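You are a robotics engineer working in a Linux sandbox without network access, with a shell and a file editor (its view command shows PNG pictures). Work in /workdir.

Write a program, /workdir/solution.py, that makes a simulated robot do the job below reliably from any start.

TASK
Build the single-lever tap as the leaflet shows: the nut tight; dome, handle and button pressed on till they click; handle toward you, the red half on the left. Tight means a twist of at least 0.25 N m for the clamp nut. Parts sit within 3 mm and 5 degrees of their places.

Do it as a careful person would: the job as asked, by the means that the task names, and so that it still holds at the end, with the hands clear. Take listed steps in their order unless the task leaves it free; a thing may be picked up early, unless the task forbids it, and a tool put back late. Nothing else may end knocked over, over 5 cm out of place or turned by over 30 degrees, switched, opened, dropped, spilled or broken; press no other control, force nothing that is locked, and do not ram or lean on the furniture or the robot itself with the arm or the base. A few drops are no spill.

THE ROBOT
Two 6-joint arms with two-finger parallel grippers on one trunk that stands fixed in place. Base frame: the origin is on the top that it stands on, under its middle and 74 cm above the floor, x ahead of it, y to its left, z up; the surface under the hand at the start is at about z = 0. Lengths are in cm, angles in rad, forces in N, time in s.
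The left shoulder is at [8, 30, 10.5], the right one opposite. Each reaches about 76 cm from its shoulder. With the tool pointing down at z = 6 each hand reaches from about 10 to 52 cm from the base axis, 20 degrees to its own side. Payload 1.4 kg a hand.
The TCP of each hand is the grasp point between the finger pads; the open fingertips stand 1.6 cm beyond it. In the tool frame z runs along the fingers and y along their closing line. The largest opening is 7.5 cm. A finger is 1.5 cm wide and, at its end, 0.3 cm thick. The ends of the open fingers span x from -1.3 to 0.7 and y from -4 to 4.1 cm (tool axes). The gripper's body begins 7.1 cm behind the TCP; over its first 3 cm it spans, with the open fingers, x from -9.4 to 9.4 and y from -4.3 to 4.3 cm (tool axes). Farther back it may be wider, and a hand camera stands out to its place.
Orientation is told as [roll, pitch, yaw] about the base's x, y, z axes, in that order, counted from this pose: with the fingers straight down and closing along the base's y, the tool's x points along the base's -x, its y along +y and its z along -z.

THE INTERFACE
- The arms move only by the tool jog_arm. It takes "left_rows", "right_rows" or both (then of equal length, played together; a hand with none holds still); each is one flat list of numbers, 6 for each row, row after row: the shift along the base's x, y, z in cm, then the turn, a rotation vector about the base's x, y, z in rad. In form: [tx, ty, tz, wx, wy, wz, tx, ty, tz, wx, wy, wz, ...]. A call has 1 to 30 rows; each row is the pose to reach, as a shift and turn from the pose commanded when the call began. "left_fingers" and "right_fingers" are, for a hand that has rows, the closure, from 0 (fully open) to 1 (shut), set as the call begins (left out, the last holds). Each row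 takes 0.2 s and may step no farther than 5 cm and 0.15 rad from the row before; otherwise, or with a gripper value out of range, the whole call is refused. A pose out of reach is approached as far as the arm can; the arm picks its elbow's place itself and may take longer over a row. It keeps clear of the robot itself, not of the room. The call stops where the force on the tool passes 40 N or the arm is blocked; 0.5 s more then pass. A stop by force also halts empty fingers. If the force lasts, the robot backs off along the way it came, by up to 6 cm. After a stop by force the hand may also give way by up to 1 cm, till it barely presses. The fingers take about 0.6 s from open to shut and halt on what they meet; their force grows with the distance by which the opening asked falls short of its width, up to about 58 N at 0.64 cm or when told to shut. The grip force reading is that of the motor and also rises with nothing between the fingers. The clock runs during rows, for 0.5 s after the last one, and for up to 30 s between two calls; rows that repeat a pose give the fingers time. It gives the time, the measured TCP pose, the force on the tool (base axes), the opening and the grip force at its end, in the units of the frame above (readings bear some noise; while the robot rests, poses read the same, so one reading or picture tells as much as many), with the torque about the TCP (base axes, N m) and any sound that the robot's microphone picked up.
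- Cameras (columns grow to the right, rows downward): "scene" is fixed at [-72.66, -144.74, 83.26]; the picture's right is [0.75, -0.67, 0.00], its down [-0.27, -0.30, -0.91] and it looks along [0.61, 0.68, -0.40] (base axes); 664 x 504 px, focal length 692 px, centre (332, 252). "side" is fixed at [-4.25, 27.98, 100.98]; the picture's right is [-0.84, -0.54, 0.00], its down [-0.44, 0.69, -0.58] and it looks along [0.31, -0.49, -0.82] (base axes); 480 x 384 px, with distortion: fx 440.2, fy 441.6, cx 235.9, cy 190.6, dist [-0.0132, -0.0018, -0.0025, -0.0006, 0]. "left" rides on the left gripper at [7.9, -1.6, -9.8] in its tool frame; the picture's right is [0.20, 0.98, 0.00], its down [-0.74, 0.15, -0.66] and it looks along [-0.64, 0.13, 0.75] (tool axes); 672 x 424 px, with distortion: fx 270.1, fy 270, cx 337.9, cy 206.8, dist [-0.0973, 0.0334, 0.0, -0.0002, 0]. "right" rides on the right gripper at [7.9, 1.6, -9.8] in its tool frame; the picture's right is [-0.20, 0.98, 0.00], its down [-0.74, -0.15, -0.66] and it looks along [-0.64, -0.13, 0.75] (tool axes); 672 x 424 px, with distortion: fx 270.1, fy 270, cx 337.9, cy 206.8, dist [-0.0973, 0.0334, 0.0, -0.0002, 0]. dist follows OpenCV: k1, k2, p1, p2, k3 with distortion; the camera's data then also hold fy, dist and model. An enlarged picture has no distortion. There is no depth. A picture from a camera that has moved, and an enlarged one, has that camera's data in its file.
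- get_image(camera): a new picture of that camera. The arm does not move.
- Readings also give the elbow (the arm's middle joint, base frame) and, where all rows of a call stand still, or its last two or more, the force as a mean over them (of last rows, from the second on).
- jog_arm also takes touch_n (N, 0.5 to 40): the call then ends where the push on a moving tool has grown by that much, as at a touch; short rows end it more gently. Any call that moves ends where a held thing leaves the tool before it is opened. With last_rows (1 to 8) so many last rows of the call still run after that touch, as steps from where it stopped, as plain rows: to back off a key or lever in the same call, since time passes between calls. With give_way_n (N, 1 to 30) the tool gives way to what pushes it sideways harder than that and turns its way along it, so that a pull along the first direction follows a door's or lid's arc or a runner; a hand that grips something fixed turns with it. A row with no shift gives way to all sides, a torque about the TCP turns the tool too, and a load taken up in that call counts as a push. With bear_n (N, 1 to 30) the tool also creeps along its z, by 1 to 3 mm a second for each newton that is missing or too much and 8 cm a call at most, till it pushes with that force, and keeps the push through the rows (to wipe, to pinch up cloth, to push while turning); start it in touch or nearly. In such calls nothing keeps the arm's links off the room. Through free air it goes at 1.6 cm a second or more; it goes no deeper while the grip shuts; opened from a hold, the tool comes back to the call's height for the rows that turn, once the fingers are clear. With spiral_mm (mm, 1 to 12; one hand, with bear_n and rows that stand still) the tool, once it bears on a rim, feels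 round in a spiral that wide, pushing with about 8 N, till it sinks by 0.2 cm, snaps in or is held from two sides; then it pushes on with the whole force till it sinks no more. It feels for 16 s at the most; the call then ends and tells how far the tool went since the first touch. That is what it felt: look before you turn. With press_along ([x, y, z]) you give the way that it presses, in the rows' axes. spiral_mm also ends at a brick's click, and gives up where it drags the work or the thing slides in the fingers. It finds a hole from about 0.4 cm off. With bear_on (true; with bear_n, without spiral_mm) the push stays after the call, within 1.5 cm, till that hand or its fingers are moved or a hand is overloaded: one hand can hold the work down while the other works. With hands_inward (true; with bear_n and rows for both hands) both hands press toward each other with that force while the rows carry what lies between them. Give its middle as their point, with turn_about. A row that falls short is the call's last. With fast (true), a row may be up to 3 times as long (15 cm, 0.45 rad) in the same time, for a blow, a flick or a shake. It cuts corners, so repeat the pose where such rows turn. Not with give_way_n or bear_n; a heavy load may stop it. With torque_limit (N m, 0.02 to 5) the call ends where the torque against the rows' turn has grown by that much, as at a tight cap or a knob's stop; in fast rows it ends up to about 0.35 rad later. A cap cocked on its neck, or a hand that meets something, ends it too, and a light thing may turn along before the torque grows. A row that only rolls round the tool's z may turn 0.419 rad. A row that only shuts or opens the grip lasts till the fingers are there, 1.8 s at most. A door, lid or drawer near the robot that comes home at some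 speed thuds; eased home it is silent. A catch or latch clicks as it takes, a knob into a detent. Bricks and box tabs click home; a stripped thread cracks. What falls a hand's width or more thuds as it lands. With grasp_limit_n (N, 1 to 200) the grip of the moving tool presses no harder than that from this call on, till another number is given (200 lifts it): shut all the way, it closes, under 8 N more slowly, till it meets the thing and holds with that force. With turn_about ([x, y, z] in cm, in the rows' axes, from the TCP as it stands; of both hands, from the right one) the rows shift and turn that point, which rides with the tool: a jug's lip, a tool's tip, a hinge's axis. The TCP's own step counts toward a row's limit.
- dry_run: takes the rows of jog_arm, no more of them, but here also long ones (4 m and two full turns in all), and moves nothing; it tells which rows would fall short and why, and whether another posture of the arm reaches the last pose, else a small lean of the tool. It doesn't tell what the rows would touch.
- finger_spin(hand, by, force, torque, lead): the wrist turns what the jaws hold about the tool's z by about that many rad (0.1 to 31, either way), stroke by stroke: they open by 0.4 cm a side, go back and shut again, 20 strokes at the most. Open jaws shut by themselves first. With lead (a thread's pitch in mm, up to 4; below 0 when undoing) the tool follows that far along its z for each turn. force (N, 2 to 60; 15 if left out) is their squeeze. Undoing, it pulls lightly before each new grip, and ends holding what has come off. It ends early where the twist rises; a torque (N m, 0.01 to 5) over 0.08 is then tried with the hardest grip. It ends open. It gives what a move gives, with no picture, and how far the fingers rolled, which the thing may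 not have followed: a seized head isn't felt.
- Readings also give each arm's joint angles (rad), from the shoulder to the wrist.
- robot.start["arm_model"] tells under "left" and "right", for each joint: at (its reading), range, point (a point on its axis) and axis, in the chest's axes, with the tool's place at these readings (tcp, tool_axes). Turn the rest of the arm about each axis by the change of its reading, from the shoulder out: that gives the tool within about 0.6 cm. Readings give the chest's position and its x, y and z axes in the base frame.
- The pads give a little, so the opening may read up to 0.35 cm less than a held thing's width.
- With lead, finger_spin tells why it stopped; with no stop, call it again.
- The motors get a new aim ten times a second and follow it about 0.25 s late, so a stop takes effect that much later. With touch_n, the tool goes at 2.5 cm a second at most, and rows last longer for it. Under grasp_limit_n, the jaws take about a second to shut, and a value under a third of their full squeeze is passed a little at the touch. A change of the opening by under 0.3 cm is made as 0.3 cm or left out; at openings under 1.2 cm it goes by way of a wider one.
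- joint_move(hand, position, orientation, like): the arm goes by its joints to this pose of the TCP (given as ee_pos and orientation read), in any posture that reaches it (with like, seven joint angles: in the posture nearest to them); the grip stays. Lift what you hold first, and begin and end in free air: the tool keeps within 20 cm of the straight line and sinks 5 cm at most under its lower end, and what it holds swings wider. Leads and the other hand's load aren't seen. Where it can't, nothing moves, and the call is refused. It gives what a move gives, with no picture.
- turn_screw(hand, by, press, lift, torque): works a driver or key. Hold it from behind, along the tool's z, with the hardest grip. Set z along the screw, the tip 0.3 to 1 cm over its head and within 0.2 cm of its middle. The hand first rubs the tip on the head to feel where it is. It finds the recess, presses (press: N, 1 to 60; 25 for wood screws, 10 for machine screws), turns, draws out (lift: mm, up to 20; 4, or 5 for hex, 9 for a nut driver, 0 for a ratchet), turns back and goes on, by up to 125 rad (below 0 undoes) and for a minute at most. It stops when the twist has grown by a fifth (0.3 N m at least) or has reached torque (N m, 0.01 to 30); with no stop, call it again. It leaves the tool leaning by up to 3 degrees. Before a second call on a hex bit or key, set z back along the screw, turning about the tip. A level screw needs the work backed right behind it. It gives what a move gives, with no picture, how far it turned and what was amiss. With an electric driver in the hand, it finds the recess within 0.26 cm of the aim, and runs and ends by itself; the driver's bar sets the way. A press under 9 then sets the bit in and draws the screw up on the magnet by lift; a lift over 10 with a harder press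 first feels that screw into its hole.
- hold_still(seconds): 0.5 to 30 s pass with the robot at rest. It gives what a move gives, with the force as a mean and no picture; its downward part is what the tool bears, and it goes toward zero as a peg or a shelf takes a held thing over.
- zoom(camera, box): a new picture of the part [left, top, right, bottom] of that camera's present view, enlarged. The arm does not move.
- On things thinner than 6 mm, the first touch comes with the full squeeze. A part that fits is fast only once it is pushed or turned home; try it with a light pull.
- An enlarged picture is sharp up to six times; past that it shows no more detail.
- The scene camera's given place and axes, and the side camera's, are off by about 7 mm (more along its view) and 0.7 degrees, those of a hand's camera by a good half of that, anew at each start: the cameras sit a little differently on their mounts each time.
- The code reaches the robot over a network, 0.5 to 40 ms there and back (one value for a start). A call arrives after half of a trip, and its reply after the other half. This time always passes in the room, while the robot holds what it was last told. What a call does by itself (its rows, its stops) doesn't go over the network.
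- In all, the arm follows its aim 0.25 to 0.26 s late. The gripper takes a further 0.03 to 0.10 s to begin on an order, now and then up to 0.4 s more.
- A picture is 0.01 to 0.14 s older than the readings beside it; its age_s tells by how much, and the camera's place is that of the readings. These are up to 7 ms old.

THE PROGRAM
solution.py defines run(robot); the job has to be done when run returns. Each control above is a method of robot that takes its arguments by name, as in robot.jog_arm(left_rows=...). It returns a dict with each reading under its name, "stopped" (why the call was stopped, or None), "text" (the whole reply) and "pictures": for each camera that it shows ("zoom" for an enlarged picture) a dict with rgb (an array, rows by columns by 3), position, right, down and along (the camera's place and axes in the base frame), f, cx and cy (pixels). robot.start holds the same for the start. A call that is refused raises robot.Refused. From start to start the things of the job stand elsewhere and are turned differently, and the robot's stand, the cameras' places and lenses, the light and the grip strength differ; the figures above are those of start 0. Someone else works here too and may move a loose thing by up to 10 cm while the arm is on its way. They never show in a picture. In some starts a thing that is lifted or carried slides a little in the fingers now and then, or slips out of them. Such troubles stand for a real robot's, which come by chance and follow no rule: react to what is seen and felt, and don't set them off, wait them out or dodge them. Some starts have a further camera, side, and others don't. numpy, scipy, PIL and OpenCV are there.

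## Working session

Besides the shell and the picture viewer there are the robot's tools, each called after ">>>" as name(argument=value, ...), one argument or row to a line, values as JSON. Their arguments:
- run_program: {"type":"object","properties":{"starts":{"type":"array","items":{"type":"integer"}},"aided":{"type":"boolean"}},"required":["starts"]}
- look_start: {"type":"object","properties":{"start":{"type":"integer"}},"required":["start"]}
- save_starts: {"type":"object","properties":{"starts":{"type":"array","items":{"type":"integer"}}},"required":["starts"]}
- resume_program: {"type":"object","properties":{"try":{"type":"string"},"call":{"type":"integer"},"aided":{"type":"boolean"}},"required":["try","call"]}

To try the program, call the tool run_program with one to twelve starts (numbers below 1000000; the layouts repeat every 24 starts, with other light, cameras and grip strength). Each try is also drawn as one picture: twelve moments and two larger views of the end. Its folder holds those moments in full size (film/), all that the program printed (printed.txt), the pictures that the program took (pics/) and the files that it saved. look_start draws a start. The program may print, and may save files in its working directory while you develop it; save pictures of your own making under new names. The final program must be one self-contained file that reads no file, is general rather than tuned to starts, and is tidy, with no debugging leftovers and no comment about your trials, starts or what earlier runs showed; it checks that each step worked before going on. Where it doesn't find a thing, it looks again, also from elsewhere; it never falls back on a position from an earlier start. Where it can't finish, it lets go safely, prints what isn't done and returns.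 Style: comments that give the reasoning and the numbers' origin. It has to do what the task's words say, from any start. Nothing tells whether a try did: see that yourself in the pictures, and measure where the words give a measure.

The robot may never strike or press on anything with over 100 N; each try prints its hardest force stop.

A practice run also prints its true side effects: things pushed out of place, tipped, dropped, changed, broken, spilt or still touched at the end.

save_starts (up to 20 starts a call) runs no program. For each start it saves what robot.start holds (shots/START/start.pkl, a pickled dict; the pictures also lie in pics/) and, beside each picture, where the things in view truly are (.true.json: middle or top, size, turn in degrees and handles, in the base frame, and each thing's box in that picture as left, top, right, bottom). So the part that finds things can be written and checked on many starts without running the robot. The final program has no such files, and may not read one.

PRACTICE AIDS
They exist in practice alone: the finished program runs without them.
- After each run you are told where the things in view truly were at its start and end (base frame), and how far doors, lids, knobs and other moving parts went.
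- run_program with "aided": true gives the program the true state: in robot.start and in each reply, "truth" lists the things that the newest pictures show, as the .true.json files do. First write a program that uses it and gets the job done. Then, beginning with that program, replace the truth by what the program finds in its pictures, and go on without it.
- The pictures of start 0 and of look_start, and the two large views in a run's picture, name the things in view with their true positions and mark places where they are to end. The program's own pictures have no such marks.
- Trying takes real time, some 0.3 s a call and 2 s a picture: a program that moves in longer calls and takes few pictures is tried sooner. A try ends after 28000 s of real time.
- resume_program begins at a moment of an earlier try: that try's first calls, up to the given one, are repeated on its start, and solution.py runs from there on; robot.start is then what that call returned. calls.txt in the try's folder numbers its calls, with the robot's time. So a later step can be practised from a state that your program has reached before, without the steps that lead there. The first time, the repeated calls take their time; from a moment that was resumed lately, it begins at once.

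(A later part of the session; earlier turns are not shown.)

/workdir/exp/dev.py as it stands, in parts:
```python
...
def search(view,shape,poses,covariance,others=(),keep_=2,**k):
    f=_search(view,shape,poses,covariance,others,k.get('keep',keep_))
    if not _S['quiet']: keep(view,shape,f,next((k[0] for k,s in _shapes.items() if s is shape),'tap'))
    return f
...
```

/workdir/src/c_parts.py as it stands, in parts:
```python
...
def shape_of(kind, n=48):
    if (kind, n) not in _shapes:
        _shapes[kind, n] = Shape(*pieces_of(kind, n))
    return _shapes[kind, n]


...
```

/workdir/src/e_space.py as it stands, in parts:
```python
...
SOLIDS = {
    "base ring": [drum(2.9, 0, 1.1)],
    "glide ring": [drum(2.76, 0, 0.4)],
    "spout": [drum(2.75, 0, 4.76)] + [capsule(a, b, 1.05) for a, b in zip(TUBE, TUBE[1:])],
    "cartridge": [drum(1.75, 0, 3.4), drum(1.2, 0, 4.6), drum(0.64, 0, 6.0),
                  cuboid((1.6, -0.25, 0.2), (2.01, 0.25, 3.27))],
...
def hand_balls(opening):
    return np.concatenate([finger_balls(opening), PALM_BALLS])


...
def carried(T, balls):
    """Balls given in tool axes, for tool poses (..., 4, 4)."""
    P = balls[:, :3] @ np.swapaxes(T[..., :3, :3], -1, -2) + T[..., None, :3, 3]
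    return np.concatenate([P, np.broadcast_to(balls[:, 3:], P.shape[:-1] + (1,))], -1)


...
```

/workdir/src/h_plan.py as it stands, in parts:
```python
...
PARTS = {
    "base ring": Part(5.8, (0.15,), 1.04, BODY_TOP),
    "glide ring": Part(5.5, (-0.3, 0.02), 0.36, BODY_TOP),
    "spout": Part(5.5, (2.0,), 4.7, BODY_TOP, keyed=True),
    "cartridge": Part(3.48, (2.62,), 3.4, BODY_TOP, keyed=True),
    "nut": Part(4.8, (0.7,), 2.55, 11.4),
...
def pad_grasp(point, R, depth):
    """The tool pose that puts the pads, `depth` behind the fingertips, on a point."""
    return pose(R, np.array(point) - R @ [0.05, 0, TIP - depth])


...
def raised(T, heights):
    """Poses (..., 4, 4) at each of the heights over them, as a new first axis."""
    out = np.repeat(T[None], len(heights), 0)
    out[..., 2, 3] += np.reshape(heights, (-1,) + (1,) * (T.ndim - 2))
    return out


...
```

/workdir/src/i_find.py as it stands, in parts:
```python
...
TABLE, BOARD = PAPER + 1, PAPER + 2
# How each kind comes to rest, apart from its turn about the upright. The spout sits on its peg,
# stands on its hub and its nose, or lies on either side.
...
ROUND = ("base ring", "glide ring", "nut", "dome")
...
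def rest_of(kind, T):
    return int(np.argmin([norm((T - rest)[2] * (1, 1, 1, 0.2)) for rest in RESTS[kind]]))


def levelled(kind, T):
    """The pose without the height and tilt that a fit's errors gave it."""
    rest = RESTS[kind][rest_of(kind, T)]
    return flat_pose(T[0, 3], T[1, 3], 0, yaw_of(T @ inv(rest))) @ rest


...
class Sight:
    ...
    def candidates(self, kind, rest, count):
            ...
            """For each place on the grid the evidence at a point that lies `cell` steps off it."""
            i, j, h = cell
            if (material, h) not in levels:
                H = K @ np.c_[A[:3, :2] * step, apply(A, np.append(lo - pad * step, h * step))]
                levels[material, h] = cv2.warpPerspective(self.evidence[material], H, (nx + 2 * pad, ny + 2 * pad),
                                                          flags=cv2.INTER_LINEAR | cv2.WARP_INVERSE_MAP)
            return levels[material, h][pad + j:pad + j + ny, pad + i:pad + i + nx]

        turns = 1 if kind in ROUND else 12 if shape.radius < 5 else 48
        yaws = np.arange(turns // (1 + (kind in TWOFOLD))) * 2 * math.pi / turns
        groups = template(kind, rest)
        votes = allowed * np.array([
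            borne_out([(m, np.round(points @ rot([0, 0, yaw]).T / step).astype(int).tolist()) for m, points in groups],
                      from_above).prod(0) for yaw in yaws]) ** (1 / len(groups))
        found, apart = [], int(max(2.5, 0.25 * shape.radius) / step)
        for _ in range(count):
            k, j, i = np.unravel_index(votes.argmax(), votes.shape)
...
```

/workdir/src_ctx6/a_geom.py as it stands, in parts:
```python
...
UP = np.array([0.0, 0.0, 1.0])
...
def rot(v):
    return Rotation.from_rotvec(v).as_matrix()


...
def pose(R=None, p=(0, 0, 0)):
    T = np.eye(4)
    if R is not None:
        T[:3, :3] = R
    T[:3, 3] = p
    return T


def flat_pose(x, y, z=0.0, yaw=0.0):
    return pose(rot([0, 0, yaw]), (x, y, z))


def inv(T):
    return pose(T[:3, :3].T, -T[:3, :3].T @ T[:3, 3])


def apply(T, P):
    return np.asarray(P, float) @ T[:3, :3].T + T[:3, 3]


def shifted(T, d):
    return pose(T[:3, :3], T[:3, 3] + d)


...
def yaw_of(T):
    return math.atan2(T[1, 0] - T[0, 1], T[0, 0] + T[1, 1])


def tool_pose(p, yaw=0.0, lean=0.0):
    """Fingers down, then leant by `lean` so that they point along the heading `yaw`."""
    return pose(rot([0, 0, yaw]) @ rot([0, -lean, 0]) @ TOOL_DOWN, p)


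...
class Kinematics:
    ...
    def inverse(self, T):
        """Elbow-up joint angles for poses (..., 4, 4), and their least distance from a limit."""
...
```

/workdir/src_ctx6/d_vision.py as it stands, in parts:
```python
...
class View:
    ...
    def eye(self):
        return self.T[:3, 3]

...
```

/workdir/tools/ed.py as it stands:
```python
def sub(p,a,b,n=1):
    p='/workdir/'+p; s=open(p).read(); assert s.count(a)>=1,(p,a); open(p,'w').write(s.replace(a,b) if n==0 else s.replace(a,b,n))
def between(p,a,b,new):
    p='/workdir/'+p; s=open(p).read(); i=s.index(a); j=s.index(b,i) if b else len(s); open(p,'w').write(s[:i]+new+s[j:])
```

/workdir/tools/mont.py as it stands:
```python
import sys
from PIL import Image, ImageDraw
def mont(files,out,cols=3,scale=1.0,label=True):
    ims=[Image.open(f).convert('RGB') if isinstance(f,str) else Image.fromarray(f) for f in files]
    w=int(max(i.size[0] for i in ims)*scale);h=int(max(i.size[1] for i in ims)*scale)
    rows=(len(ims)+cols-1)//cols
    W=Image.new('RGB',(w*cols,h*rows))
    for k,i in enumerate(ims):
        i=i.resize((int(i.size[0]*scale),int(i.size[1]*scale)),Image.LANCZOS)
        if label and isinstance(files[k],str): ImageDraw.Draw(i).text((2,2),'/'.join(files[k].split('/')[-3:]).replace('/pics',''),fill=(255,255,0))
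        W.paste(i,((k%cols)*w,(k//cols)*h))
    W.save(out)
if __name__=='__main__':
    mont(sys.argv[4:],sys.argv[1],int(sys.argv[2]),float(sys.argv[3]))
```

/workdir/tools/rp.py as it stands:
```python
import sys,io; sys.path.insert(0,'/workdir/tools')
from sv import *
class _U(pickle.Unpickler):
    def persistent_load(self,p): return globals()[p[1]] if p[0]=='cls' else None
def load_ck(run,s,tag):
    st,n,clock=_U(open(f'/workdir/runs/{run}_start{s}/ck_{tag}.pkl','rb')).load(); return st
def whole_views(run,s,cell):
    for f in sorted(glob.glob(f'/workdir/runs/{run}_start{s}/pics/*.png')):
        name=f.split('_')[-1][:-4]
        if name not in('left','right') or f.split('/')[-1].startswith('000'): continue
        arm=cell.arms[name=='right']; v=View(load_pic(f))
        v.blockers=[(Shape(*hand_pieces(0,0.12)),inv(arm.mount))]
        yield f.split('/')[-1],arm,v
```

```bash
cd /workdir; for f in $(grep -l "left the" runs/0*/out.txt); do echo "## $f"; k=$(grep -B60 "SETBACK.*left the" $f | grep "GRIP" | tail -1 | cut -c1-60); echo $k; grep -B4 "SETBACK.*left the" $f | cut -c1-170; grep -A60 "SETBACK.*left the" $f | grep "TRUE" | head -2; done; grep -h "fit " runs/029*/out.txt | grep -v "LOCATE\|EX q" | awk '{print}' | sed 's/^\[[^]]*\] *//' | python -c "
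import sys,re,collections,numpy as np
D=collections.defaultdict(list)
for l in sys.stdin:
    m=re.match(r'fit (.*) score ([\d.]+) n (\d+)',l)
    D[m[1]].append(float(m[2]))
for k,v in D.items(): print(k,len(v),np.percentile(v,[0,2,10,50]).round(2),(np.array(v)<=.5).sum())"
```

```text
## runs/019_start9/out.txt
[195 335s] GRIP nut left cost 1.3 final lean 0.48 open 6.5 a
[200 347s]   steady [-0.11  0.02  0.07 -0.06  0.2  -0.08]
[201 350s]   steady [ 0.07  0.04 -0.01 -0.09 -0.14 -0.04]
[202 351s] gripped True 4.62 58.6 [1.14 0.21 2.03 0.39 1.59 0.07] [-0.01  0.02 -0.01  0.01 -0.08  0.02]
[203 353s]   TEXT jog_arm stopped in row 7 (left hand): the held thing left the tool; the commanded pose is now the measured one
[203 353s] SETBACK stopped in row 7 (left hand): the held thing left the tool; the commanded pose is now the measured one
[210 362s]    TRUE clamp nut [22.4, -3.7, 1.3] yaw -67.0 tilt 0 [0.0, 2.6]
[219 375s]    TRUE clamp nut [24.9, -10.8, 1.3] yaw -64.0 tilt 0 [0.0, 2.6]
## runs/023_start10/out.txt

[337 566s]   play to 9.43 F 4 turn 0.64: z 9.73 [ 0.23  0.93  2.18 -1.69 39.53] F [2.9, 1.5, 4.2] M [-0.06, 0.28, 0.41] op 4.56
[338 567s]   play to 9.43 F 4 turn 0.57: z 9.72 [ 0.31  1.09  2.43 -1.6  35.2 ] F [2.5, 2.6, 3.0] M [-0.02, 0.26, 0.31] op 4.48
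[339 568s]   play to 9.43 F 4 turn 0.50: z 9.75 [ 0.39  1.17  2.6  -2.16 32.2 ] F [1.9, 2.4, 3.8] M [-0.04, 0.01, 0.39] op 4.48
[340 570s]   TEXT jog_arm stopped in row 4 (right hand): the held thing left the tool; the commanded pose is now the measured one
[340 570s] SETBACK stopped in row 4 (right hand): the held thing left the tool; the commanded pose is now the measured one
## runs/023_start3/out.txt
[115 169s] GRIP spout left cost 3.8 VIA lean 0.60 open 7.3 a
[123 189s]   steady [ 0.11 -0.14  0.09 -0.06 -0.27  0.01]
[124 191s]   steady [-0.03  0.12  0.05 -0.04  0.07  0.16]
[125 193s] gripped True 5.45 53.7 [-0.02  0.74  1.17  0.7   1.62  0.07] [-0.01  0.01  0.04  0.04  0.14  0.13]
[126 195s]   TEXT jog_arm stopped in row 10 (left hand): the held thing left the tool; the commanded pose is now the measured one
[126 195s] SETBACK stopped in row 10 (left hand): the held thing left the tool; the commanded pose is now the measured one
[134 206s]    TRUE tap spout [62.5, 37.9, 7.0] yaw 148.0 tilt 3 [2.0, 12.0]
[137 212s]    TRUE tap spout [62.5, 37.9, 7.0] yaw 148.0 tilt 3 [2.0, 12.0]
## runs/027_start0/out.txt
[92 146s] GRIP spout left cost 5.6 VIA lean 1.42 open 3.9 at
[100 164s]   steady [ 0.11 -0.17  0.1   0.2  -0.46 -0.04]
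[101 167s]   steady [ 0.04  0.    0.12 -0.33  0.04  0.33]
[102 168s] gripped True 2.02 58.1 [ 0.15  0.88  1.02  1.25  0.91 -0.75] [-0.07 -0.09  0.03 -0.36  0.1  -0.7 ]
[104 172s]   TEXT jog_arm stopped in row 6 (left hand): the held thing left the tool; the commanded pose is now the measured one
[104 172s] SETBACK stopped in row 6 (left hand): the held thing left the tool; the commanded pose is now the measured one
[111 184s]    TRUE tap spout [48.1, 14.3, 2.2] yaw 165.0 tilt 101 [-2.0, 6.3]
[114 192s]    TRUE tap spout [48.1, 14.3, 2.2] yaw 165.0 tilt 101 [-2.0, 6.3]
## runs/028_start0/out.txt
[441 800s] GRIP dome right cost 1.2 final lean 0.36 open 7.3
[449 817s]    fit dome score 0.94 n 241 surprise 2 [-0.07  0.05  0.15 -0.1   0.29 -0.32]  o49
[449 817s]    TRUE dome cover [25.8, -64.2, 6.6] yaw 6.0 tilt 1 [4.8, 8.4]
[449 817s] APPROACH dome
[450 819s]   TEXT jog_arm stopped in row 6 (right hand): the held thing left the tool; the commanded pose is now the measured one
[450 819s] SETBACK stopped in row 6 (right hand): the held thing left the tool; the commanded pose is now the measured one
[457 826s]    TRUE dome cover [31.9, -58.2, 1.8] yaw 30.0 tilt 0 [0.0, 3.6]
[460 832s]    TRUE dome cover [31.9, -58.2, 1.8] yaw 30.0 tilt 0 [0.0, 3.6]
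## runs/029_start25/out.txt
[453 765s] GRIP handle left cost 2.2 final lean 0.24 open 6.
[462 785s]    fit handle score 0.82 n 171 surprise 2 [-0.1  -0.06  0.06  0.61 -0.6   1.96]  o194
[462 785s]    TRUE tap handle [39.2, -5.3, 6.2] yaw -13.0 tilt 1 [4.4, 8.0]
[462 785s] APPROACH handle
[463 787s]   TEXT jog_arm stops so far: 1 | stopped in row 7 (left hand): the held thing left the tool; the commanded pose is now the measured one
[463 787s] SETBACK stopped in row 7 (left hand): the held thing left the tool; the commanded pose is now the measured one
## runs/029_start34/out.txt
[100 144s] GRIP spout left cost 1.2 final lean 0.48 open 7.3
[106 156s]   steady [ 0.03  0.03  0.12 -0.16  0.01  0.13]
[107 160s]   steady [ 0.01  0.05  0.11 -0.22  0.2   0.12]
[108 161s] gripped True 5.29 51.1 [-0.05  0.57  1.5   0.6   0.97 -1.04] [ 0.   -0.    0.12  0.25 -0.05  0.19]
[110 165s]   TEXT jog_arm stopped in row 13 (left hand): the held thing left the tool; the commanded pose is now the measured one
[110 165s] SETBACK stopped in row 13 (left hand): the held thing left the tool; the commanded pose is now the measured one
[118 177s]    TRUE tap spout [46.5, 24.9, 2.6] yaw -65.0 tilt 90 [-0.2, 5.5]
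[121 185s]    TRUE tap spout [46.5, 24.9, 2.6] yaw -65.0 tilt 90 [-0.2, 5.5]
## runs/029_start37/out.txt
[451 780s] GRIP handle right cost 3.1 final lean 0.36 open 6
[455 788s]   steady [ 0.06 -0.08  0.03  0.25  0.03 -0.26]
[456 791s]   steady [-0.03 -0.08 -0.01 -0.05  0.27 -0.13]
[457 793s] gripped True 4.37 57.5 [ 0.25  0.24  1.95  0.9   1.21 -1.56] [ 0.04  0.03 -0.02 -0.15 -0.08 -0.17]
[458 794s]   TEXT jog_arm stopped in row 6 (right hand): the held thing left the tool; the commanded pose is now the measured one
[458 794s] SETBACK stopped in row 6 (right hand): the held thing left the tool; the commanded pose is now the measured one
[465 803s]    TRUE tap handle [35.7, -22.9, 1.7] yaw -22.0 tilt 0 [0.0, 3.4]
[468 808s]    TRUE tap handle [35.7, -22.9, 1.7] yaw -22.0 tilt 0 [0.0, 3.4]
base ring 69 [0.71 0.71 0.72 0.77] 0
tap 432 [0.62 0.67 0.73 0.85] 0
glide ring 159 [0.63 0.64 0.65 0.71] 0
spout 190 [0.24 0.27 0.3  0.7 ] 71
cartridge 45 [0.82 0.82 0.83 0.89] 0
nut 53 [0.85 0.86 0.89 0.91] 0
dome 50 [0.71 0.71 0.79 0.88] 0
handle 56 [0.63 0.64 0.68 0.77] 0
button 37 [0.65 0.67 0.75 0.95] 0
```

```bash
cd /workdir; for s in 25 26 27 29 30 31 33 34 37 42; do echo "$s: $(grep -h 'fit spout' runs/029_start$s/out.txt | grep -v 'LOCATE\|EX q' | sed 's/^\[\([0-9]*\) .*score \([0-9.]*\) n \([0-9]*\).*/\1:\2/' | tr '\n' ' ')"; done; grep -n "arm was blocked" -B6 -A8 runs/029_start25/out.txt | cut -c1-200
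```

```text
25: 114:0.75 114:0.71 116:0.88 118:0.83 120:0.80 122:0.81 134:0.76 450:0.72 
26: 119:0.84 121:0.88 143:0.98 145:0.96 147:0.88 149:0.88 151:0.49 151:0.74 153:0.85 155:0.84 157:0.86 169:0.56 450:0.73 453:0.58 456:0.69 464:0.63 524:0.71 
27: 124:0.86 126:0.90 149:0.89 151:0.92 153:0.83 155:0.86 157:0.87 169:0.80 397:0.75 400:0.76 438:0.73 441:0.77 444:0.85 452:0.70 516:0.71 
29: 109:0.84 111:0.83 133:0.72 133:0.85 135:0.66 135:0.67 162:0.76 164:0.81 187:0.75 189:0.76 213:0.71 213:0.43 215:0.79 238:0.65 238:0.28 240:0.86 265:0.69 265:0.45 267:0.75 267:0.41 291:0.78 293:0.78 314:0.71 314:0.24 316:0.74 316:0.82 338:0.73 338:0.87 340:0.61 340:0.69 366:0.76 368:0.78 392:0.68 392:0.44 394:0.79 418:0.68 418:0.55 420:0.77 441:0.70 441:0.44 443:0.75 443:0.77 
30: 111:0.85 113:0.90 135:0.83 137:0.65 137:0.83 139:0.80 141:0.80 154:0.77 441:0.77 501:0.70 504:0.47 506:0.76 
31: 
33: 122:0.38 122:0.82 124:0.30 124:0.47 126:0.27 126:0.35 128:0.26 128:0.30 132:0.27 132:0.40 134:0.29 134:0.35 136:0.31 136:0.38 138:0.27 138:0.38 140:0.27 140:0.39 142:0.35 142:0.40 144:0.36 144:0.34 146:0.27 146:0.35 148:0.31 148:0.32 150:0.28 150:0.36 152:0.28 152:0.27 154:0.36 154:0.35 156:0.29 156:0.30 158:0.30 158:0.28 160:0.30 160:0.30 162:0.36 162:0.34 168:0.37 170:0.38 172:0.33 175:0.40 177:0.42 179:0.37 181:0.38 184:0.41 186:0.38 188:0.41 190:0.39 193:0.35 195:0.46 197:0.39 199:0.44 202:0.34 204:0.37 206:0.46 208:0.39 211:0.44 213:0.51 217:0.39 220:0.28 
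34: 129:0.86 131:0.82 159:0.75 159:0.74 161:0.52 161:0.74 163:0.81 165:0.78 167:0.80 169:0.80 181:0.74 424:0.64 491:0.63 494:0.45 496:0.82 
37: 119:0.84 121:0.86 123:0.79 125:0.78 137:0.76 179:0.58 182:0.64 377:0.58 380:0.60 434:0.64 532:0.65 
42: 135:0.85 138:0.84 160:0.91 162:0.88 164:0.99 166:0.99 177:0.87 
648-[418 700s]   play to 8.80 F 0 turn 0.00: z 8.94 [-0.14  0.09 -0.01 -0.16 -0.05] F [1.5, 1.8, 1.5] M [-0.07, 0.04, 0.0] op 5.40
649-[419 702s]   play to 8.80 F 0 turn 0.00: z 8.93 [-0.04 -0.   -0.01 -0.14 -0.11] F [-0.1, 0.2, -1.2] M [0.0, 0.01, 0.0] op 5.40
650-[419 702s] done slide_on False
651-[419 702s]    TRUE dome cover [37.0, 14.5, 10.7] yaw 113.0 tilt 2 [8.8, 12.5]
652-[419 702s] PRESS dome
653-[420 704s]   play to 8.80 F 15 turn 0.00: z 8.33 [-0.22 -0.34 -1.12  0.43 -0.3 ] F [-0.4, 1.2, 13.9] M [0.03, 0.02, -0.03] op 5.40
654:[421 706s]   TEXT jog_arm heard: snap | stops so far: 1 | stopped in row 5 (right hand): the arm was blocked; the commanded pose is now the measured one
655:[421 706s] SETBACK stopped in row 5 (right hand): the arm was blocked; the commanded pose is now the measured one
656-[422 706s]   TEXT jog_arm stops so far: 1
657-[422 706s] LET_GO dome [36.37 14.38  8.68]
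658-[423 708s]   TEXT jog_arm stops so far: 1
659-[424 710s]   TEXT jog_arm stops so far: 1
660-[425 712s]   TEXT jog_arm stops so far: 1
661-[425 712s] view dome right [33.2  11.21 19.39] lean 0.58
662-[426 712s]    fit tap score 0.86 n 519 surprise 5 [-0.15  0.08  0.08  0.15  0.41 -0.15]  o180
663-[426 712s]    fit dome score 0.88 n 234 surprise 1 [-0.03 -0.06  0.06  0.15  0.5   1.03]  o181
```

```bash
cd /workdir; python - <<'E'
import glob,re,numpy as np
for f in sorted(glob.glob('runs/02[0-9]_start*/out.txt')):
    L=open(f).read().splitlines(); arm=None
    for i,l in enumerate(L):
        if '] GRIP' in l: arm=l.split(' cost')[0].split()[-1]
        if '] PRESS' in l and 'button' not in l:
            F=[];snap=None
            for m in L[i+1:i+14]:
                if 'snap' in m and snap is None: snap=len(F)
                r=re.search(r'play to \S+ F (-?\d+).*z (\S+).* F \[(.*?)\]',m)
                if r: F.append((int(r[1]),float(r[3].split(',')[2])))
                if 'LET_GO' in m: break
            p=next((re.search(r'\[ *([-\d.]+) +([-\d.]+)',m.split('LET_GO')[1]) for m in L[i:i+30] if 'LET_GO' in m),None)
            if p: print(f.split('/')[1],l.split()[-1],arm,'r %.0f'%np.hypot(float(p[1])-6,float(p[2])-(30 if arm=='left' else -30)),F,snap)
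E
```

```text
023_start11 dome right r 32 [(15, 11.4), (20, 15.8), (26, 19.9), (0, 0.1)] 2
023_start11 handle right r 32 [(12, 9.7), (18, 14.4), (24, 19.2), (0, 0.3)] 2
023_start12 dome left r 31 [(15, 13.5), (20, 17.1), (26, 20.9), (0, 0.5)] 2
023_start12 handle left r 31 [(12, 9.7), (18, 14.1), (24, 20.0), (0, 0.3)] 2
023_start4 dome left r 32 [(15, 11.8), (20, 17.7), (26, 22.0), (0, -1.5)] 2
023_start4 handle left r 32 [(12, 8.9), (18, 14.7), (24, 20.8), (0, 0.3)] 2
026_start8 dome left r 33 [(15, 13.8), (20, 19.5), (26, 22.3), (0, -1.1)] 2
026_start8 handle left r 33 [(12, 10.6), (18, 14.4), (24, 18.3), (0, -5.3)] 2
028_start0 dome right r 32 [(15, 12.5), (20, 18.1), (26, 22.4), (0, 1.2)] 2
028_start0 handle right r 32 [(12, 10.2), (18, 14.8), (24, 19.1), (0, -0.7)] 2
029_start25 dome right r 54 [(15, 13.9)] 1
029_start25 dome left r 34 [(15, 13.5), (20, 15.7), (26, 20.9), (31, 24.6), (36, 31.8), (0, -0.1)] None
029_start26 dome left r 32 [(15, 13.0), (20, 17.0), (26, 22.0), (0, 1.3)] 2
029_start26 handle left r 32 [(12, 12.0), (18, 16.0), (24, 19.4), (0, -0.8)] 2
029_start27 dome left r 34 [(15, 14.1), (20, 18.2), (0, -3.1)] 1
029_start27 handle left r 34 [(12, 9.4), (18, 15.4), (24, 20.2), (0, -2.9)] 2
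029_start30 dome left r 31 [(15, 12.2), (20, 18.1), (26, 19.6), (0, -0.7)] 2
029_start30 handle left r 31 [(12, 9.1), (18, 14.3), (24, 19.6), (0, 1.9)] 2
029_start34 dome right r 38 [(15, 11.8), (20, 16.6), (26, 21.0), (0, -0.8)] 2
029_start34 handle right r 38 [(12, 10.0), (18, 14.3), (24, 20.3), (0, -2.6)] 2
029_start37 dome right r 39 [(15, 13.6), (20, 17.6), (26, 21.8), (0, -0.7)] 2
029_start37 handle right r 39 [(12, 11.4), (18, 15.1), (24, 20.9), (0, 1.9)] 2
```

```bash
cd /workdir; sed -n 88,169p src/a_geom.py; grep "CHECKPOINT\|plan glide\|TRUE glide\|TRUE ribbed" runs/029_start42/out.txt | head -30; cat tools/sv.py | head -30; cat tools/lib.py | head -30
```

```text
class Kinematics:
    """Closed-form kinematics of one arm, with lengths taken from robot.start["arm_model"].

    Joints: base turn, shoulder, elbow, wrist pitch, wrist swing, roll. The last two axes
    meet in a point that stays in the arm's upright plane, which gives the closed form.
    """
    JOINTS = [0, 1, 3, 4, 5, 6]

    def __init__(self, model, chest):
        at = np.array(model["at"])[self.JOINTS]
        pts = np.array(model["point"])[self.JOINTS] + chest
        axes = unit(np.array(model["axis"])[self.JOINTS])
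        self.limits = np.array(model["range"])[self.JOINTS]
        tool = pose(Rotation.from_matrix(np.array(model["tool_axes"]).T).as_matrix(), np.add(model["tcp"], chest))
        self.base = pts[0, :2]
        self.sign = float(np.sign(axes[0, 2]))
        self.shoulder = np.array([norm(pts[1, :2] - self.base), pts[1, 2]])
        self.upper, self.fore = norm(pts[2] - pts[1]), norm(pts[3] - pts[2])
        fore = pts[3] - pts[2]
        self.fore_bend = at[1] + at[2] - math.atan2(norm(fore[:2]), fore[2])
        wrist = pts[5] + axes[5] * ((pts[4] - pts[5]) @ axes[5])
        self.link = norm(wrist - pts[3])
        self.wrist_in_tool = apply(inv(tool), wrist)

    def chain(self, q):
        """For joint angles (..., 6): the tool's pose, and the places of shoulder, elbow, wrist
        pitch, wrist centre and the swing motor's far end."""
        q0, q1, q2, q3, q4, q5 = np.moveaxis(np.asarray(q, float), -1, 0)[..., None]
        heading, swing, roll = self.sign * q0, self.sign * (math.pi / 2 - q4), self.sign * q5
        out = np.concatenate([np.cos(heading), np.sin(heading), 0 * heading], -1)

        def ray(angle):
            return np.sin(angle) * out + np.cos(angle) * UP
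        shoulder = np.append(self.base, self.shoulder[1]) + self.shoulder[0] * out
        elbow = shoulder + self.upper * ray(q1)
        wrist = elbow + self.fore * ray(q1 + q2 - self.fore_bend)
        link, x0 = ray(q1 + q2 + q3), ray(q1 + q2 + q3 + math.pi / 2)
        centre = wrist + self.link * link
        z = np.cos(swing) * link + np.sin(swing) * np.cross(UP, out)
        x = np.cos(roll) * x0 + np.sin(roll) * np.cross(z, x0)
        T = np.zeros(z.shape[:-1] + (4, 4))
        T[..., :3, :3] = np.stack([x, np.cross(z, x), z], -1)
        T[..., :3, 3], T[..., 3, 3] = centre - T[..., :3, :3] @ self.wrist_in_tool, 1
        return T, np.stack([shoulder, elbow, wrist, centre, centre - 7 * x0], -2)

    def forward(self, q):
        return self.chain(q)[0]

    def jacobian(self, q):
        """Shift (cm) and turn of the tool for each radian of each joint."""
        T = self.forward(q + 1e-5 * np.eye(7, 6))
        return np.array([gap(A, T[6]) for A in T[:6]]).T / 1e-5

    def weight_torques(self, q):
        """What the arm's own weight (kg, rough figures for an arm of this size) asks of each joint."""
        T, points = self.chain(q + 1e-5 * np.eye(7, 6))
        energy = 0.0981 * (points[:, :4, 2] @ [0.65, 1.15, 0.7, 0.65] + 0.7 * (T[:, 2] @ [-3, 0, -9, 1]))
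        return (energy[6] - energy[:6]) / 1e-5

    def inverse(self, T):
        """Elbow-up joint angles for poses (..., 4, 4), and their least distance from a limit."""
        R, s = T[..., :3, :3], self.sign
        w = T[..., :3, 3] + R @ self.wrist_in_tool
        d = w[..., :2] - self.base
        heading = np.arctan2(d[..., 1], d[..., 0])
        out = np.stack([np.cos(heading), np.sin(heading), 0 * heading], -1)
        side = np.stack([-np.sin(heading), np.cos(heading), 0 * heading], -1)
        z = R[..., :, 2]
        swing = np.arcsin(np.clip((z * side).sum(-1), -1, 1))
        pitch = np.arctan2((z * out).sum(-1), z[..., 2]) % (2 * math.pi)
        r = np.hypot(d[..., 0], d[..., 1]) - self.link * np.sin(pitch) - self.shoulder[0]
        h = w[..., 2] - self.link * np.cos(pitch) - self.shoulder[1]
        c = (r * r + h * h - self.upper ** 2 - self.fore ** 2) / (2 * self.upper * self.fore)
        bend = np.arccos(np.clip(c, -1, 1))
        q1 = np.arctan2(r, h) - np.arctan2(self.fore * np.sin(bend), self.upper + self.fore * np.cos(bend))
        q2 = bend + self.fore_bend
        x0 = np.cos(pitch)[..., None] * out - np.sin(pitch)[..., None] * UP
        roll = np.arctan2((R[..., :, 0] * np.cross(z, x0)).sum(-1), (R[..., :, 0] * x0).sum(-1))
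        q = np.stack([s * heading, q1, q2, pitch - q1 - q2, math.pi / 2 - s * swing, s * roll], -1)
        margin = np.minimum(q - self.limits[:, 0], self.limits[:, 1] - q).min(-1)
        # A stretched elbow is a limit too: there the tool can't be moved outward.
        return q, np.minimum(margin, np.where(c < 1, bend - 0.3, 0.7 - c))
[53 34s] CHECKPOINT p1 call 53
[81 94s] CHECKPOINT p2 call 81
[81 94s] plan glide ring left cost 2.2 final lean 0.72 open 7.3 at [61.97  6.72] target [ 0.    0.    2.9  -1.57]
[81 94s] plan glide ring left cost 2.2 final lean 0.72 open 7.3 at [61.97  6.72] target [ 0.    0.    2.9  -1.57]
[87 104s]    TRUE glide ring [71.4, 8.9, 1.8] yaw -81.0 tilt 0 [1.6, 2.0]
[87 104s]    TRUE glide ring [62.6, 7.5, 1.8] yaw -81.0 tilt 0 [1.6, 2.0]
[87 104s] plan glide ring left cost 2.2 final lean 0.72 open 7.3 at [61.74  7.11] target [ 0.    0.    2.9  -1.57]
[91 111s]    TRUE glide ring [71.4, 8.9, 1.8] yaw -81.0 tilt 0 [1.6, 2.0]
[91 111s]    TRUE glide ring [62.6, 7.5, 1.8] yaw -81.0 tilt 0 [1.6, 2.0]
[98 128s]    TRUE glide ring [71.4, 8.9, 1.8] yaw -81.0 tilt 0 [1.6, 2.0]
[98 128s]    TRUE glide ring [62.4, 7.5, 6.6] yaw -81.0 tilt 0 [6.3, 6.8]
[102 134s]    TRUE glide ring [71.4, 8.9, 1.8] yaw -81.0 tilt 0 [1.6, 2.0]
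[102 134s]    TRUE glide ring [44.5, -7.2, 12.1] yaw -83.0 tilt 1 [11.9, 12.3]
[118 162s]    TRUE glide ring [71.4, 8.9, 1.8] yaw -81.0 tilt 0 [1.6, 2.0]
[118 162s]    TRUE glide ring [44.6, -7.0, 3.5] yaw -83.0 tilt 0 [3.3, 3.8]
[122 168s]    TRUE glide ring [71.4, 8.9, 1.8] yaw -81.0 tilt 0 [1.6, 2.0]
[122 168s]    TRUE glide ring [44.6, -7.0, 3.1] yaw -83.0 tilt 0 [2.9, 3.3]
[122 168s] CHECKPOINT p3 call 122
[177 288s] CHECKPOINT p4 call 177
[177 288s] plan glide ring left cost inf final lean 0.30 open 7.3 at [70.78  8.  ] target [0.   0.   8.14 0.  ]
[177 288s] plan glide ring left cost inf final lean 0.30 open 7.3 at [70.78  8.  ] target [0.   0.   8.14 0.  ]
[181 299s]    TRUE glide ring [71.4, 8.9, 1.8] yaw -81.0 tilt 0 [1.6, 2.0]
[181 299s]    TRUE glide ring [44.6, -7.0, 3.1] yaw -83.0 tilt 0 [2.9, 3.3]
[181 299s] plan glide ring left cost inf final lean 0.30 open 7.3 at [70.54  7.84] target [0.   0.   8.14 0.  ]
[181 299s] plan glide ring left cost inf final lean 0.30 open 7.3 at [70.54  7.84] target [0.   0.   8.14 0.  ]
[181 299s] plan glide ring left cost inf final lean 0.30 open 7.3 at [70.54  7.84] target [0.   0.   8.14 0.  ]
[184 304s]    TRUE glide ring [71.4, 8.9, 1.8] yaw -81.0 tilt 0 [1.6, 2.0]
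[184 304s]    TRUE glide ring [44.6, -7.0, 3.1] yaw -83.0 tilt 0 [2.9, 3.3]
[184 304s] plan glide ring left cost inf final lean 0.30 open 7.3 at [70.52  7.82] target [0.   0.   8.14 0.  ]
[184 304s] plan glide ring left cost inf final lean 0.30 open 7.3 at [70.52  7.82] target [0.   0.   8.14 0.  ]
import sys; sys.path.insert(0,'/workdir/tools')
from lib import *
def load_survey(s):
    f=sorted(glob.glob(f'/workdir/runs/*_start{s}/survey.pkl'))[-1]
    return pickle.load(open(f,'rb'))
if __name__=='__main__':
    s=int(sys.argv[1]); st,log=load_survey(s)
    ims=[p['rgb'][::-1,::-1] for c,t,p,r in log if t==sys.argv[2]]
    print([(c,t) for c,t,p,r in log])
    H,W=ims[0].shape[:2]; cols=3
    while len(ims)%cols: ims.append(ims[0]*0)
    M=np.vstack([np.hstack(ims[i:i+cols]) for i in range(0,len(ims),cols)])
    Image.fromarray(M).save('/tmp/m.png')
src=open('/workdir/exp/dev.py').read()
exec(src[src.index('KINDS='):src.index('def show_truth')])
class FakeRobot:
    def __init__(s,start): s.start=start
def survey_views(s,tags='AB',cal=True):
    """yields (cell, arm, tag, view) with the cell's readings set to those of the picture"""
    st,log=load_survey(s); cell=Cell(FakeRobot(st))
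    for a in cell.arms: a.fit_mount(st['pictures'][a.name])
    for c,t,p,r in log:
        if t not in tags: continue
        cell.readings=r; arm=cell.arms[c=='right']; T=arm.true_pose(); cell.calibration.fade(arm,1.)
        cell.robot.get_image=lambda camera,p=p: dict(pictures={camera:p},text='')
        yield cell,arm,t,arm.look()
import glob,json,pickle,sys,os,time
for _p in sorted(glob.glob('/workdir/src/*.py')):
    exec(compile(open(_p).read(),_p,'exec'))
sys.path.insert(0,'/workdir/tools')
from mont import mont
from PIL import Image
np.set_printoptions(precision=3,suppress=True,linewidth=170)
def load_start(s): return pickle.load(open(f'/workdir/shots/{s}/start.pkl','rb'))
def load_truth(s):
    T={}
    for f in glob.glob(f'/workdir/shots/{s}/pics/*.true.json'):
        for t in json.load(open(f))['things']: T[(t['name'],tuple(t['centre']))]=t
    return list(T.values())
def load_pic(f):
    d=json.load(open(f[:-4]+'.json')); d['rgb']=np.array(Image.open(f).convert('RGB')); return d
```

```bash
cd /workdir; cat > /tmp/t1.py <<'E'
import sys; sys.path.insert(0,'/workdir/tools')
from rp import *
cell=load_ck('029',42,'p4')['cell']; arm=cell.arms[0]; k=arm.kin
print(k.limits, k.upper,k.fore,k.link,k.shoulder,k.fore_bend,k.wrist_in_tool)
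for lean in (.72,.82,.88,.94,1.0,1.1):
  for low in (-.3,):
    depth=.33; h=1.6+low+depth*math.cos(lean)+.53*math.sin(lean)
    row=[]
    for r in (64,66,68,68.7,70):
        T=pad_grasp((k.base[0]+r,k.base[1],h),tool_pose(UP,0,lean)[:3,:3],depth)
        q,m=k.inverse(raised(T,(0,1.5,3,5)))
        row.append('%s'%(q[[0,3],2]-k.fore_bend).round(2))
    B=carried(T,hand_balls(7.3))
    print(lean,'h %.2f'%h,row,'table %.2f'%(B[:,2]-B[:,3]).min(), q[0].round(2))
E
python /tmp/t1.py
```

```text
[[-2.583  3.019]
 [-1.536  2.059]
 [ 0.035  3.054]
 [-1.536  1.536]
 [ 0.035  3.107]
 [-2.059  2.059]] 26.403208138406214 25.23007927058494 7.3953202296488785 [ 2.  10.5] 0.23993539229843042 [ -4.402  -0.001 -16.632]
0.72 h 1.90 ['[0.43 0.  ]', '[0. 0.]', '[0. 0.]', '[0. 0.]', '[0. 0.]'] table 1.34 [0.   1.33 0.24 0.85 1.57 0.  ]
0.82 h 1.91 ['[0.75 0.57]', '[0.51 0.19]', '[0. 0.]', '[0. 0.]', '[0. 0.]'] table 1.33 [0.   1.35 0.24 0.73 1.57 0.  ]
0.88 h 1.92 ['[0.89 0.75]', '[0.69 0.51]', '[0.41 0.  ]', '[0.25 0.  ]', '[0. 0.]'] table 0.59 [0.   1.36 0.24 0.66 1.57 0.  ]
0.94 h 1.92 ['[1.   0.89]', '[0.83 0.69]', '[0.62 0.43]', '[0.52 0.28]', '[0.27 0.  ]'] table -0.28 [0.   1.24 0.51 0.45 1.57 0.  ]
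1.0 h 1.92 ['[1.1 1. ]', '[0.95 0.84]', '[0.76 0.63]', '[0.69 0.54]', '[0.52 0.31]'] table -1.16 [0.   1.14 0.76 0.24 1.57 0.  ]
1.1 h 1.92 ['[1.24 1.16]', '[1.1  1.02]', '[0.94 0.85]', '[0.88 0.79]', '[0.76 0.65]'] table -2.61 [ 0.    1.06  1.   -0.01  1.57  0.  ]
```

```bash
cd /workdir; cp -r src /tmp/src_c10; cat > /tmp/e1.py <<'E'
import sys; sys.path.insert(0,'tools'); from ed import *
# ---- rests
between('src/i_find.py','# How each kind comes to rest','ROUND = ','''

def resting(kind, R):
    """The pose with the axes R that has its lowest point on the table."""
    return pose(R, -(shape_of(kind, 24).vertices @ R[2]).min() * UP)


def rests_of(kind):
    """How a kind may lie, apart from its turn about the upright: as it is laid out, and after a fall."""
    over, side = rot([math.pi, 0, 0]), rot([0, -math.pi / 2, 0])
    if kind == "spout":
        # It sits on its peg, stands on its hub and its nose, lies on either side, or on its back.
        lying = [pose(rot([s * math.pi / 2, 0, 0]) @ rot([0, 0, -0.1 * s]), (0, 0, 2.75)) for s in (1, -1)]
        return ([pose(p=(0, 0, 1.2)), pose(rot([0, 0.35, 0]), (0, 0, 0.94)), *lying],
                [resting(kind, over @ rot([0, 0.23, 0]))])
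    if kind == "glide ring":
        return [pose(p=(0, 0, 1.6))], [np.eye(4)]
    if kind == "handle":
        # The lever's end props it up, on its side or on its pin; there it may tip onto its rim.
        fallen = [rot([s * math.pi / 2, 0, 0]) @ rot([0, 0, -0.17 * s]) for s in (1, -1)]
        fallen += [over @ rot([roll, 0, 0]) @ rot([0, 0.095, 0]) for roll in (0, 0.27, -0.27)]
    else:
        fallen = [over] * (kind in LIDS) + [side @ rot([0, 0, k * math.pi / 4]) for k in (0, 2, 6, 4, 1, 3, 5, 7)]
    return [np.eye(4)], [resting(kind, R) for R in fallen if kind in PARTS]


# These have nearly the same outline when they are upside down.
LIDS = ("nut", "dome", "button")
RESTS = {kind: sum(rests_of(kind), []) for kind in SOLIDS}
USUAL = {kind: len(rests_of(kind)[0]) for kind in SOLIDS}
# How many of the rests look different from afar; a round part's roll shows only by the button's colours.
UNLIKE = {kind: len(RESTS[kind]) for kind in SOLIDS} | {"base ring": 2, "cartridge": 2, "nut": 3, "dome": 3, "button": 6}
# The rests in which a part may be put down on the bare table.
SET_DOWN = {kind: [np.eye(4)] for kind in PARTS} | {"spout": RESTS["spout"][1:4]}
''')
sub('src/i_find.py','''    rest = RESTS[kind][rest_of(kind, T)]
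    return flat_pose(T[0, 3], T[1, 3], 0, yaw_of(T @ inv(rest))) @ rest
''','''    rest, middle = RESTS[kind][rest_of(kind, T)], shape_of(kind, 24).middle
    level = flat_pose(0, 0, 0, yaw_of(T @ inv(rest))) @ rest
    return shifted(level, (apply(T, middle) - apply(level, middle)) * (1, 1, 0))
''')
sub('src/i_find.py','turns = 1 if kind in ROUND else','turns = 1 if kind in ROUND and abs(RESTS[kind][rest][2, 2]) > 0.5 else')
E
cat tools/ed.py; python /tmp/e1.py; sed -n 1,12p src/i_find.py; sed -n 76,121p src/b_mesh.py
```

```text
def sub(p,a,b,n=1):
    p='/workdir/'+p; s=open(p).read(); assert s.count(a)>=1,(p,a); open(p,'w').write(s.replace(a,b) if n==0 else s.replace(a,b,n))
def between(p,a,b,new):
    p='/workdir/'+p; s=open(p).read(); i=s.index(a); j=s.index(b,i) if b else len(s); open(p,'w').write(s[:i]+new+s[j:])
# -------------------------------------------------------------- finding things
# What things stand on; these two are never explained away.
TABLE, BOARD = PAPER + 1, PAPER + 2


def resting(kind, R):
    """The pose with the axes R that has its lowest point on the table."""
    return pose(R, -(shape_of(kind, 24).vertices @ R[2]).min() * UP)


def rests_of(kind):
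    """How a kind may lie, apart from its turn about the upright: as it is laid out, and after a fall."""


class Shape:
    """A mesh that knows which of its edges show in a picture: outlines, creases, colour borders."""

    def __init__(self, *pieces):
        starts = np.cumsum([0] + [len(p[0]) for p in pieces])
        self.vertices = V = np.concatenate([p[0] for p in pieces])
        self.quads = Q = np.concatenate([p[1] + s for p, s in zip(pieces, starts)])
        self.material = np.concatenate([p[2] for p in pieces])
        self.main_faces = len(pieces[0][2])
        cross = np.cross(V[Q[:, 2]] - V[Q[:, 0]], V[Q[:, 3]] - V[Q[:, 1]])
        self.normals, self.centres = unit(cross), V[Q].mean(1)
        self.areas = np.linalg.norm(cross, axis=1) / 2
        # Vertices that coincide within one piece are one vertex, so closed profiles close.
        piece_of = np.repeat(np.arange(len(pieces)), np.diff(starts))
        _, same = np.unique(np.c_[piece_of, np.round(V * 1e5)], axis=0, return_inverse=True)
        same, open_edges, edges = same.ravel(), {}, []
        for f, quad in enumerate(Q.tolist()):
            for a, b in zip(quad, quad[1:] + quad[:1]):
                other = open_edges.pop((same[b], same[a]), None)
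                if other is None:
                    open_edges[same[a], same[b]] = f
                else:
                    edges.append((a, b, f, other))
        E = np.array(edges)
        E = E[(self.material[E[:, 2:]] != HIDDEN).all(1)]
        self.edges, self.edge_faces = E[:, :2], E[:, 2:]
        bend = (self.normals[E[:, 2]] * self.normals[E[:, 3]]).sum(1)
        self.painted = self.material[E[:, 2]] != self.material[E[:, 3]]
        self.creased = bend < math.cos(math.radians(35))
        self.middle = (V.min(0) + V.max(0)) / 2
        self.radius = float(np.linalg.norm(V - self.middle, axis=1).max())

    def facing(self, eye):
        return ((eye - self.centres) * self.normals).sum(1) > 0

    def surface_points(self, spacing):
        """Points strewn over the faces, about `spacing` apart, with their faces."""
        total = np.cumsum(self.areas * (self.material != HIDDEN))
        count = max(int(total[-1] / spacing ** 2), 8)
        face = np.searchsorted(total, (np.arange(count) + 0.5) * total[-1] / count)
        # Steps by the plastic number fill a square evenly without any randomness.
        s, t = ((0.5 + np.outer([0.7548777, 0.5698403], np.arange(count))) % 1)[..., None]
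        a, b, c, d = self.vertices[self.quads[face]].transpose(1, 0, 2)
        return (a * (1 - s) + b * s) * (1 - t) + (d * (1 - s) + c * s) * t, face
```

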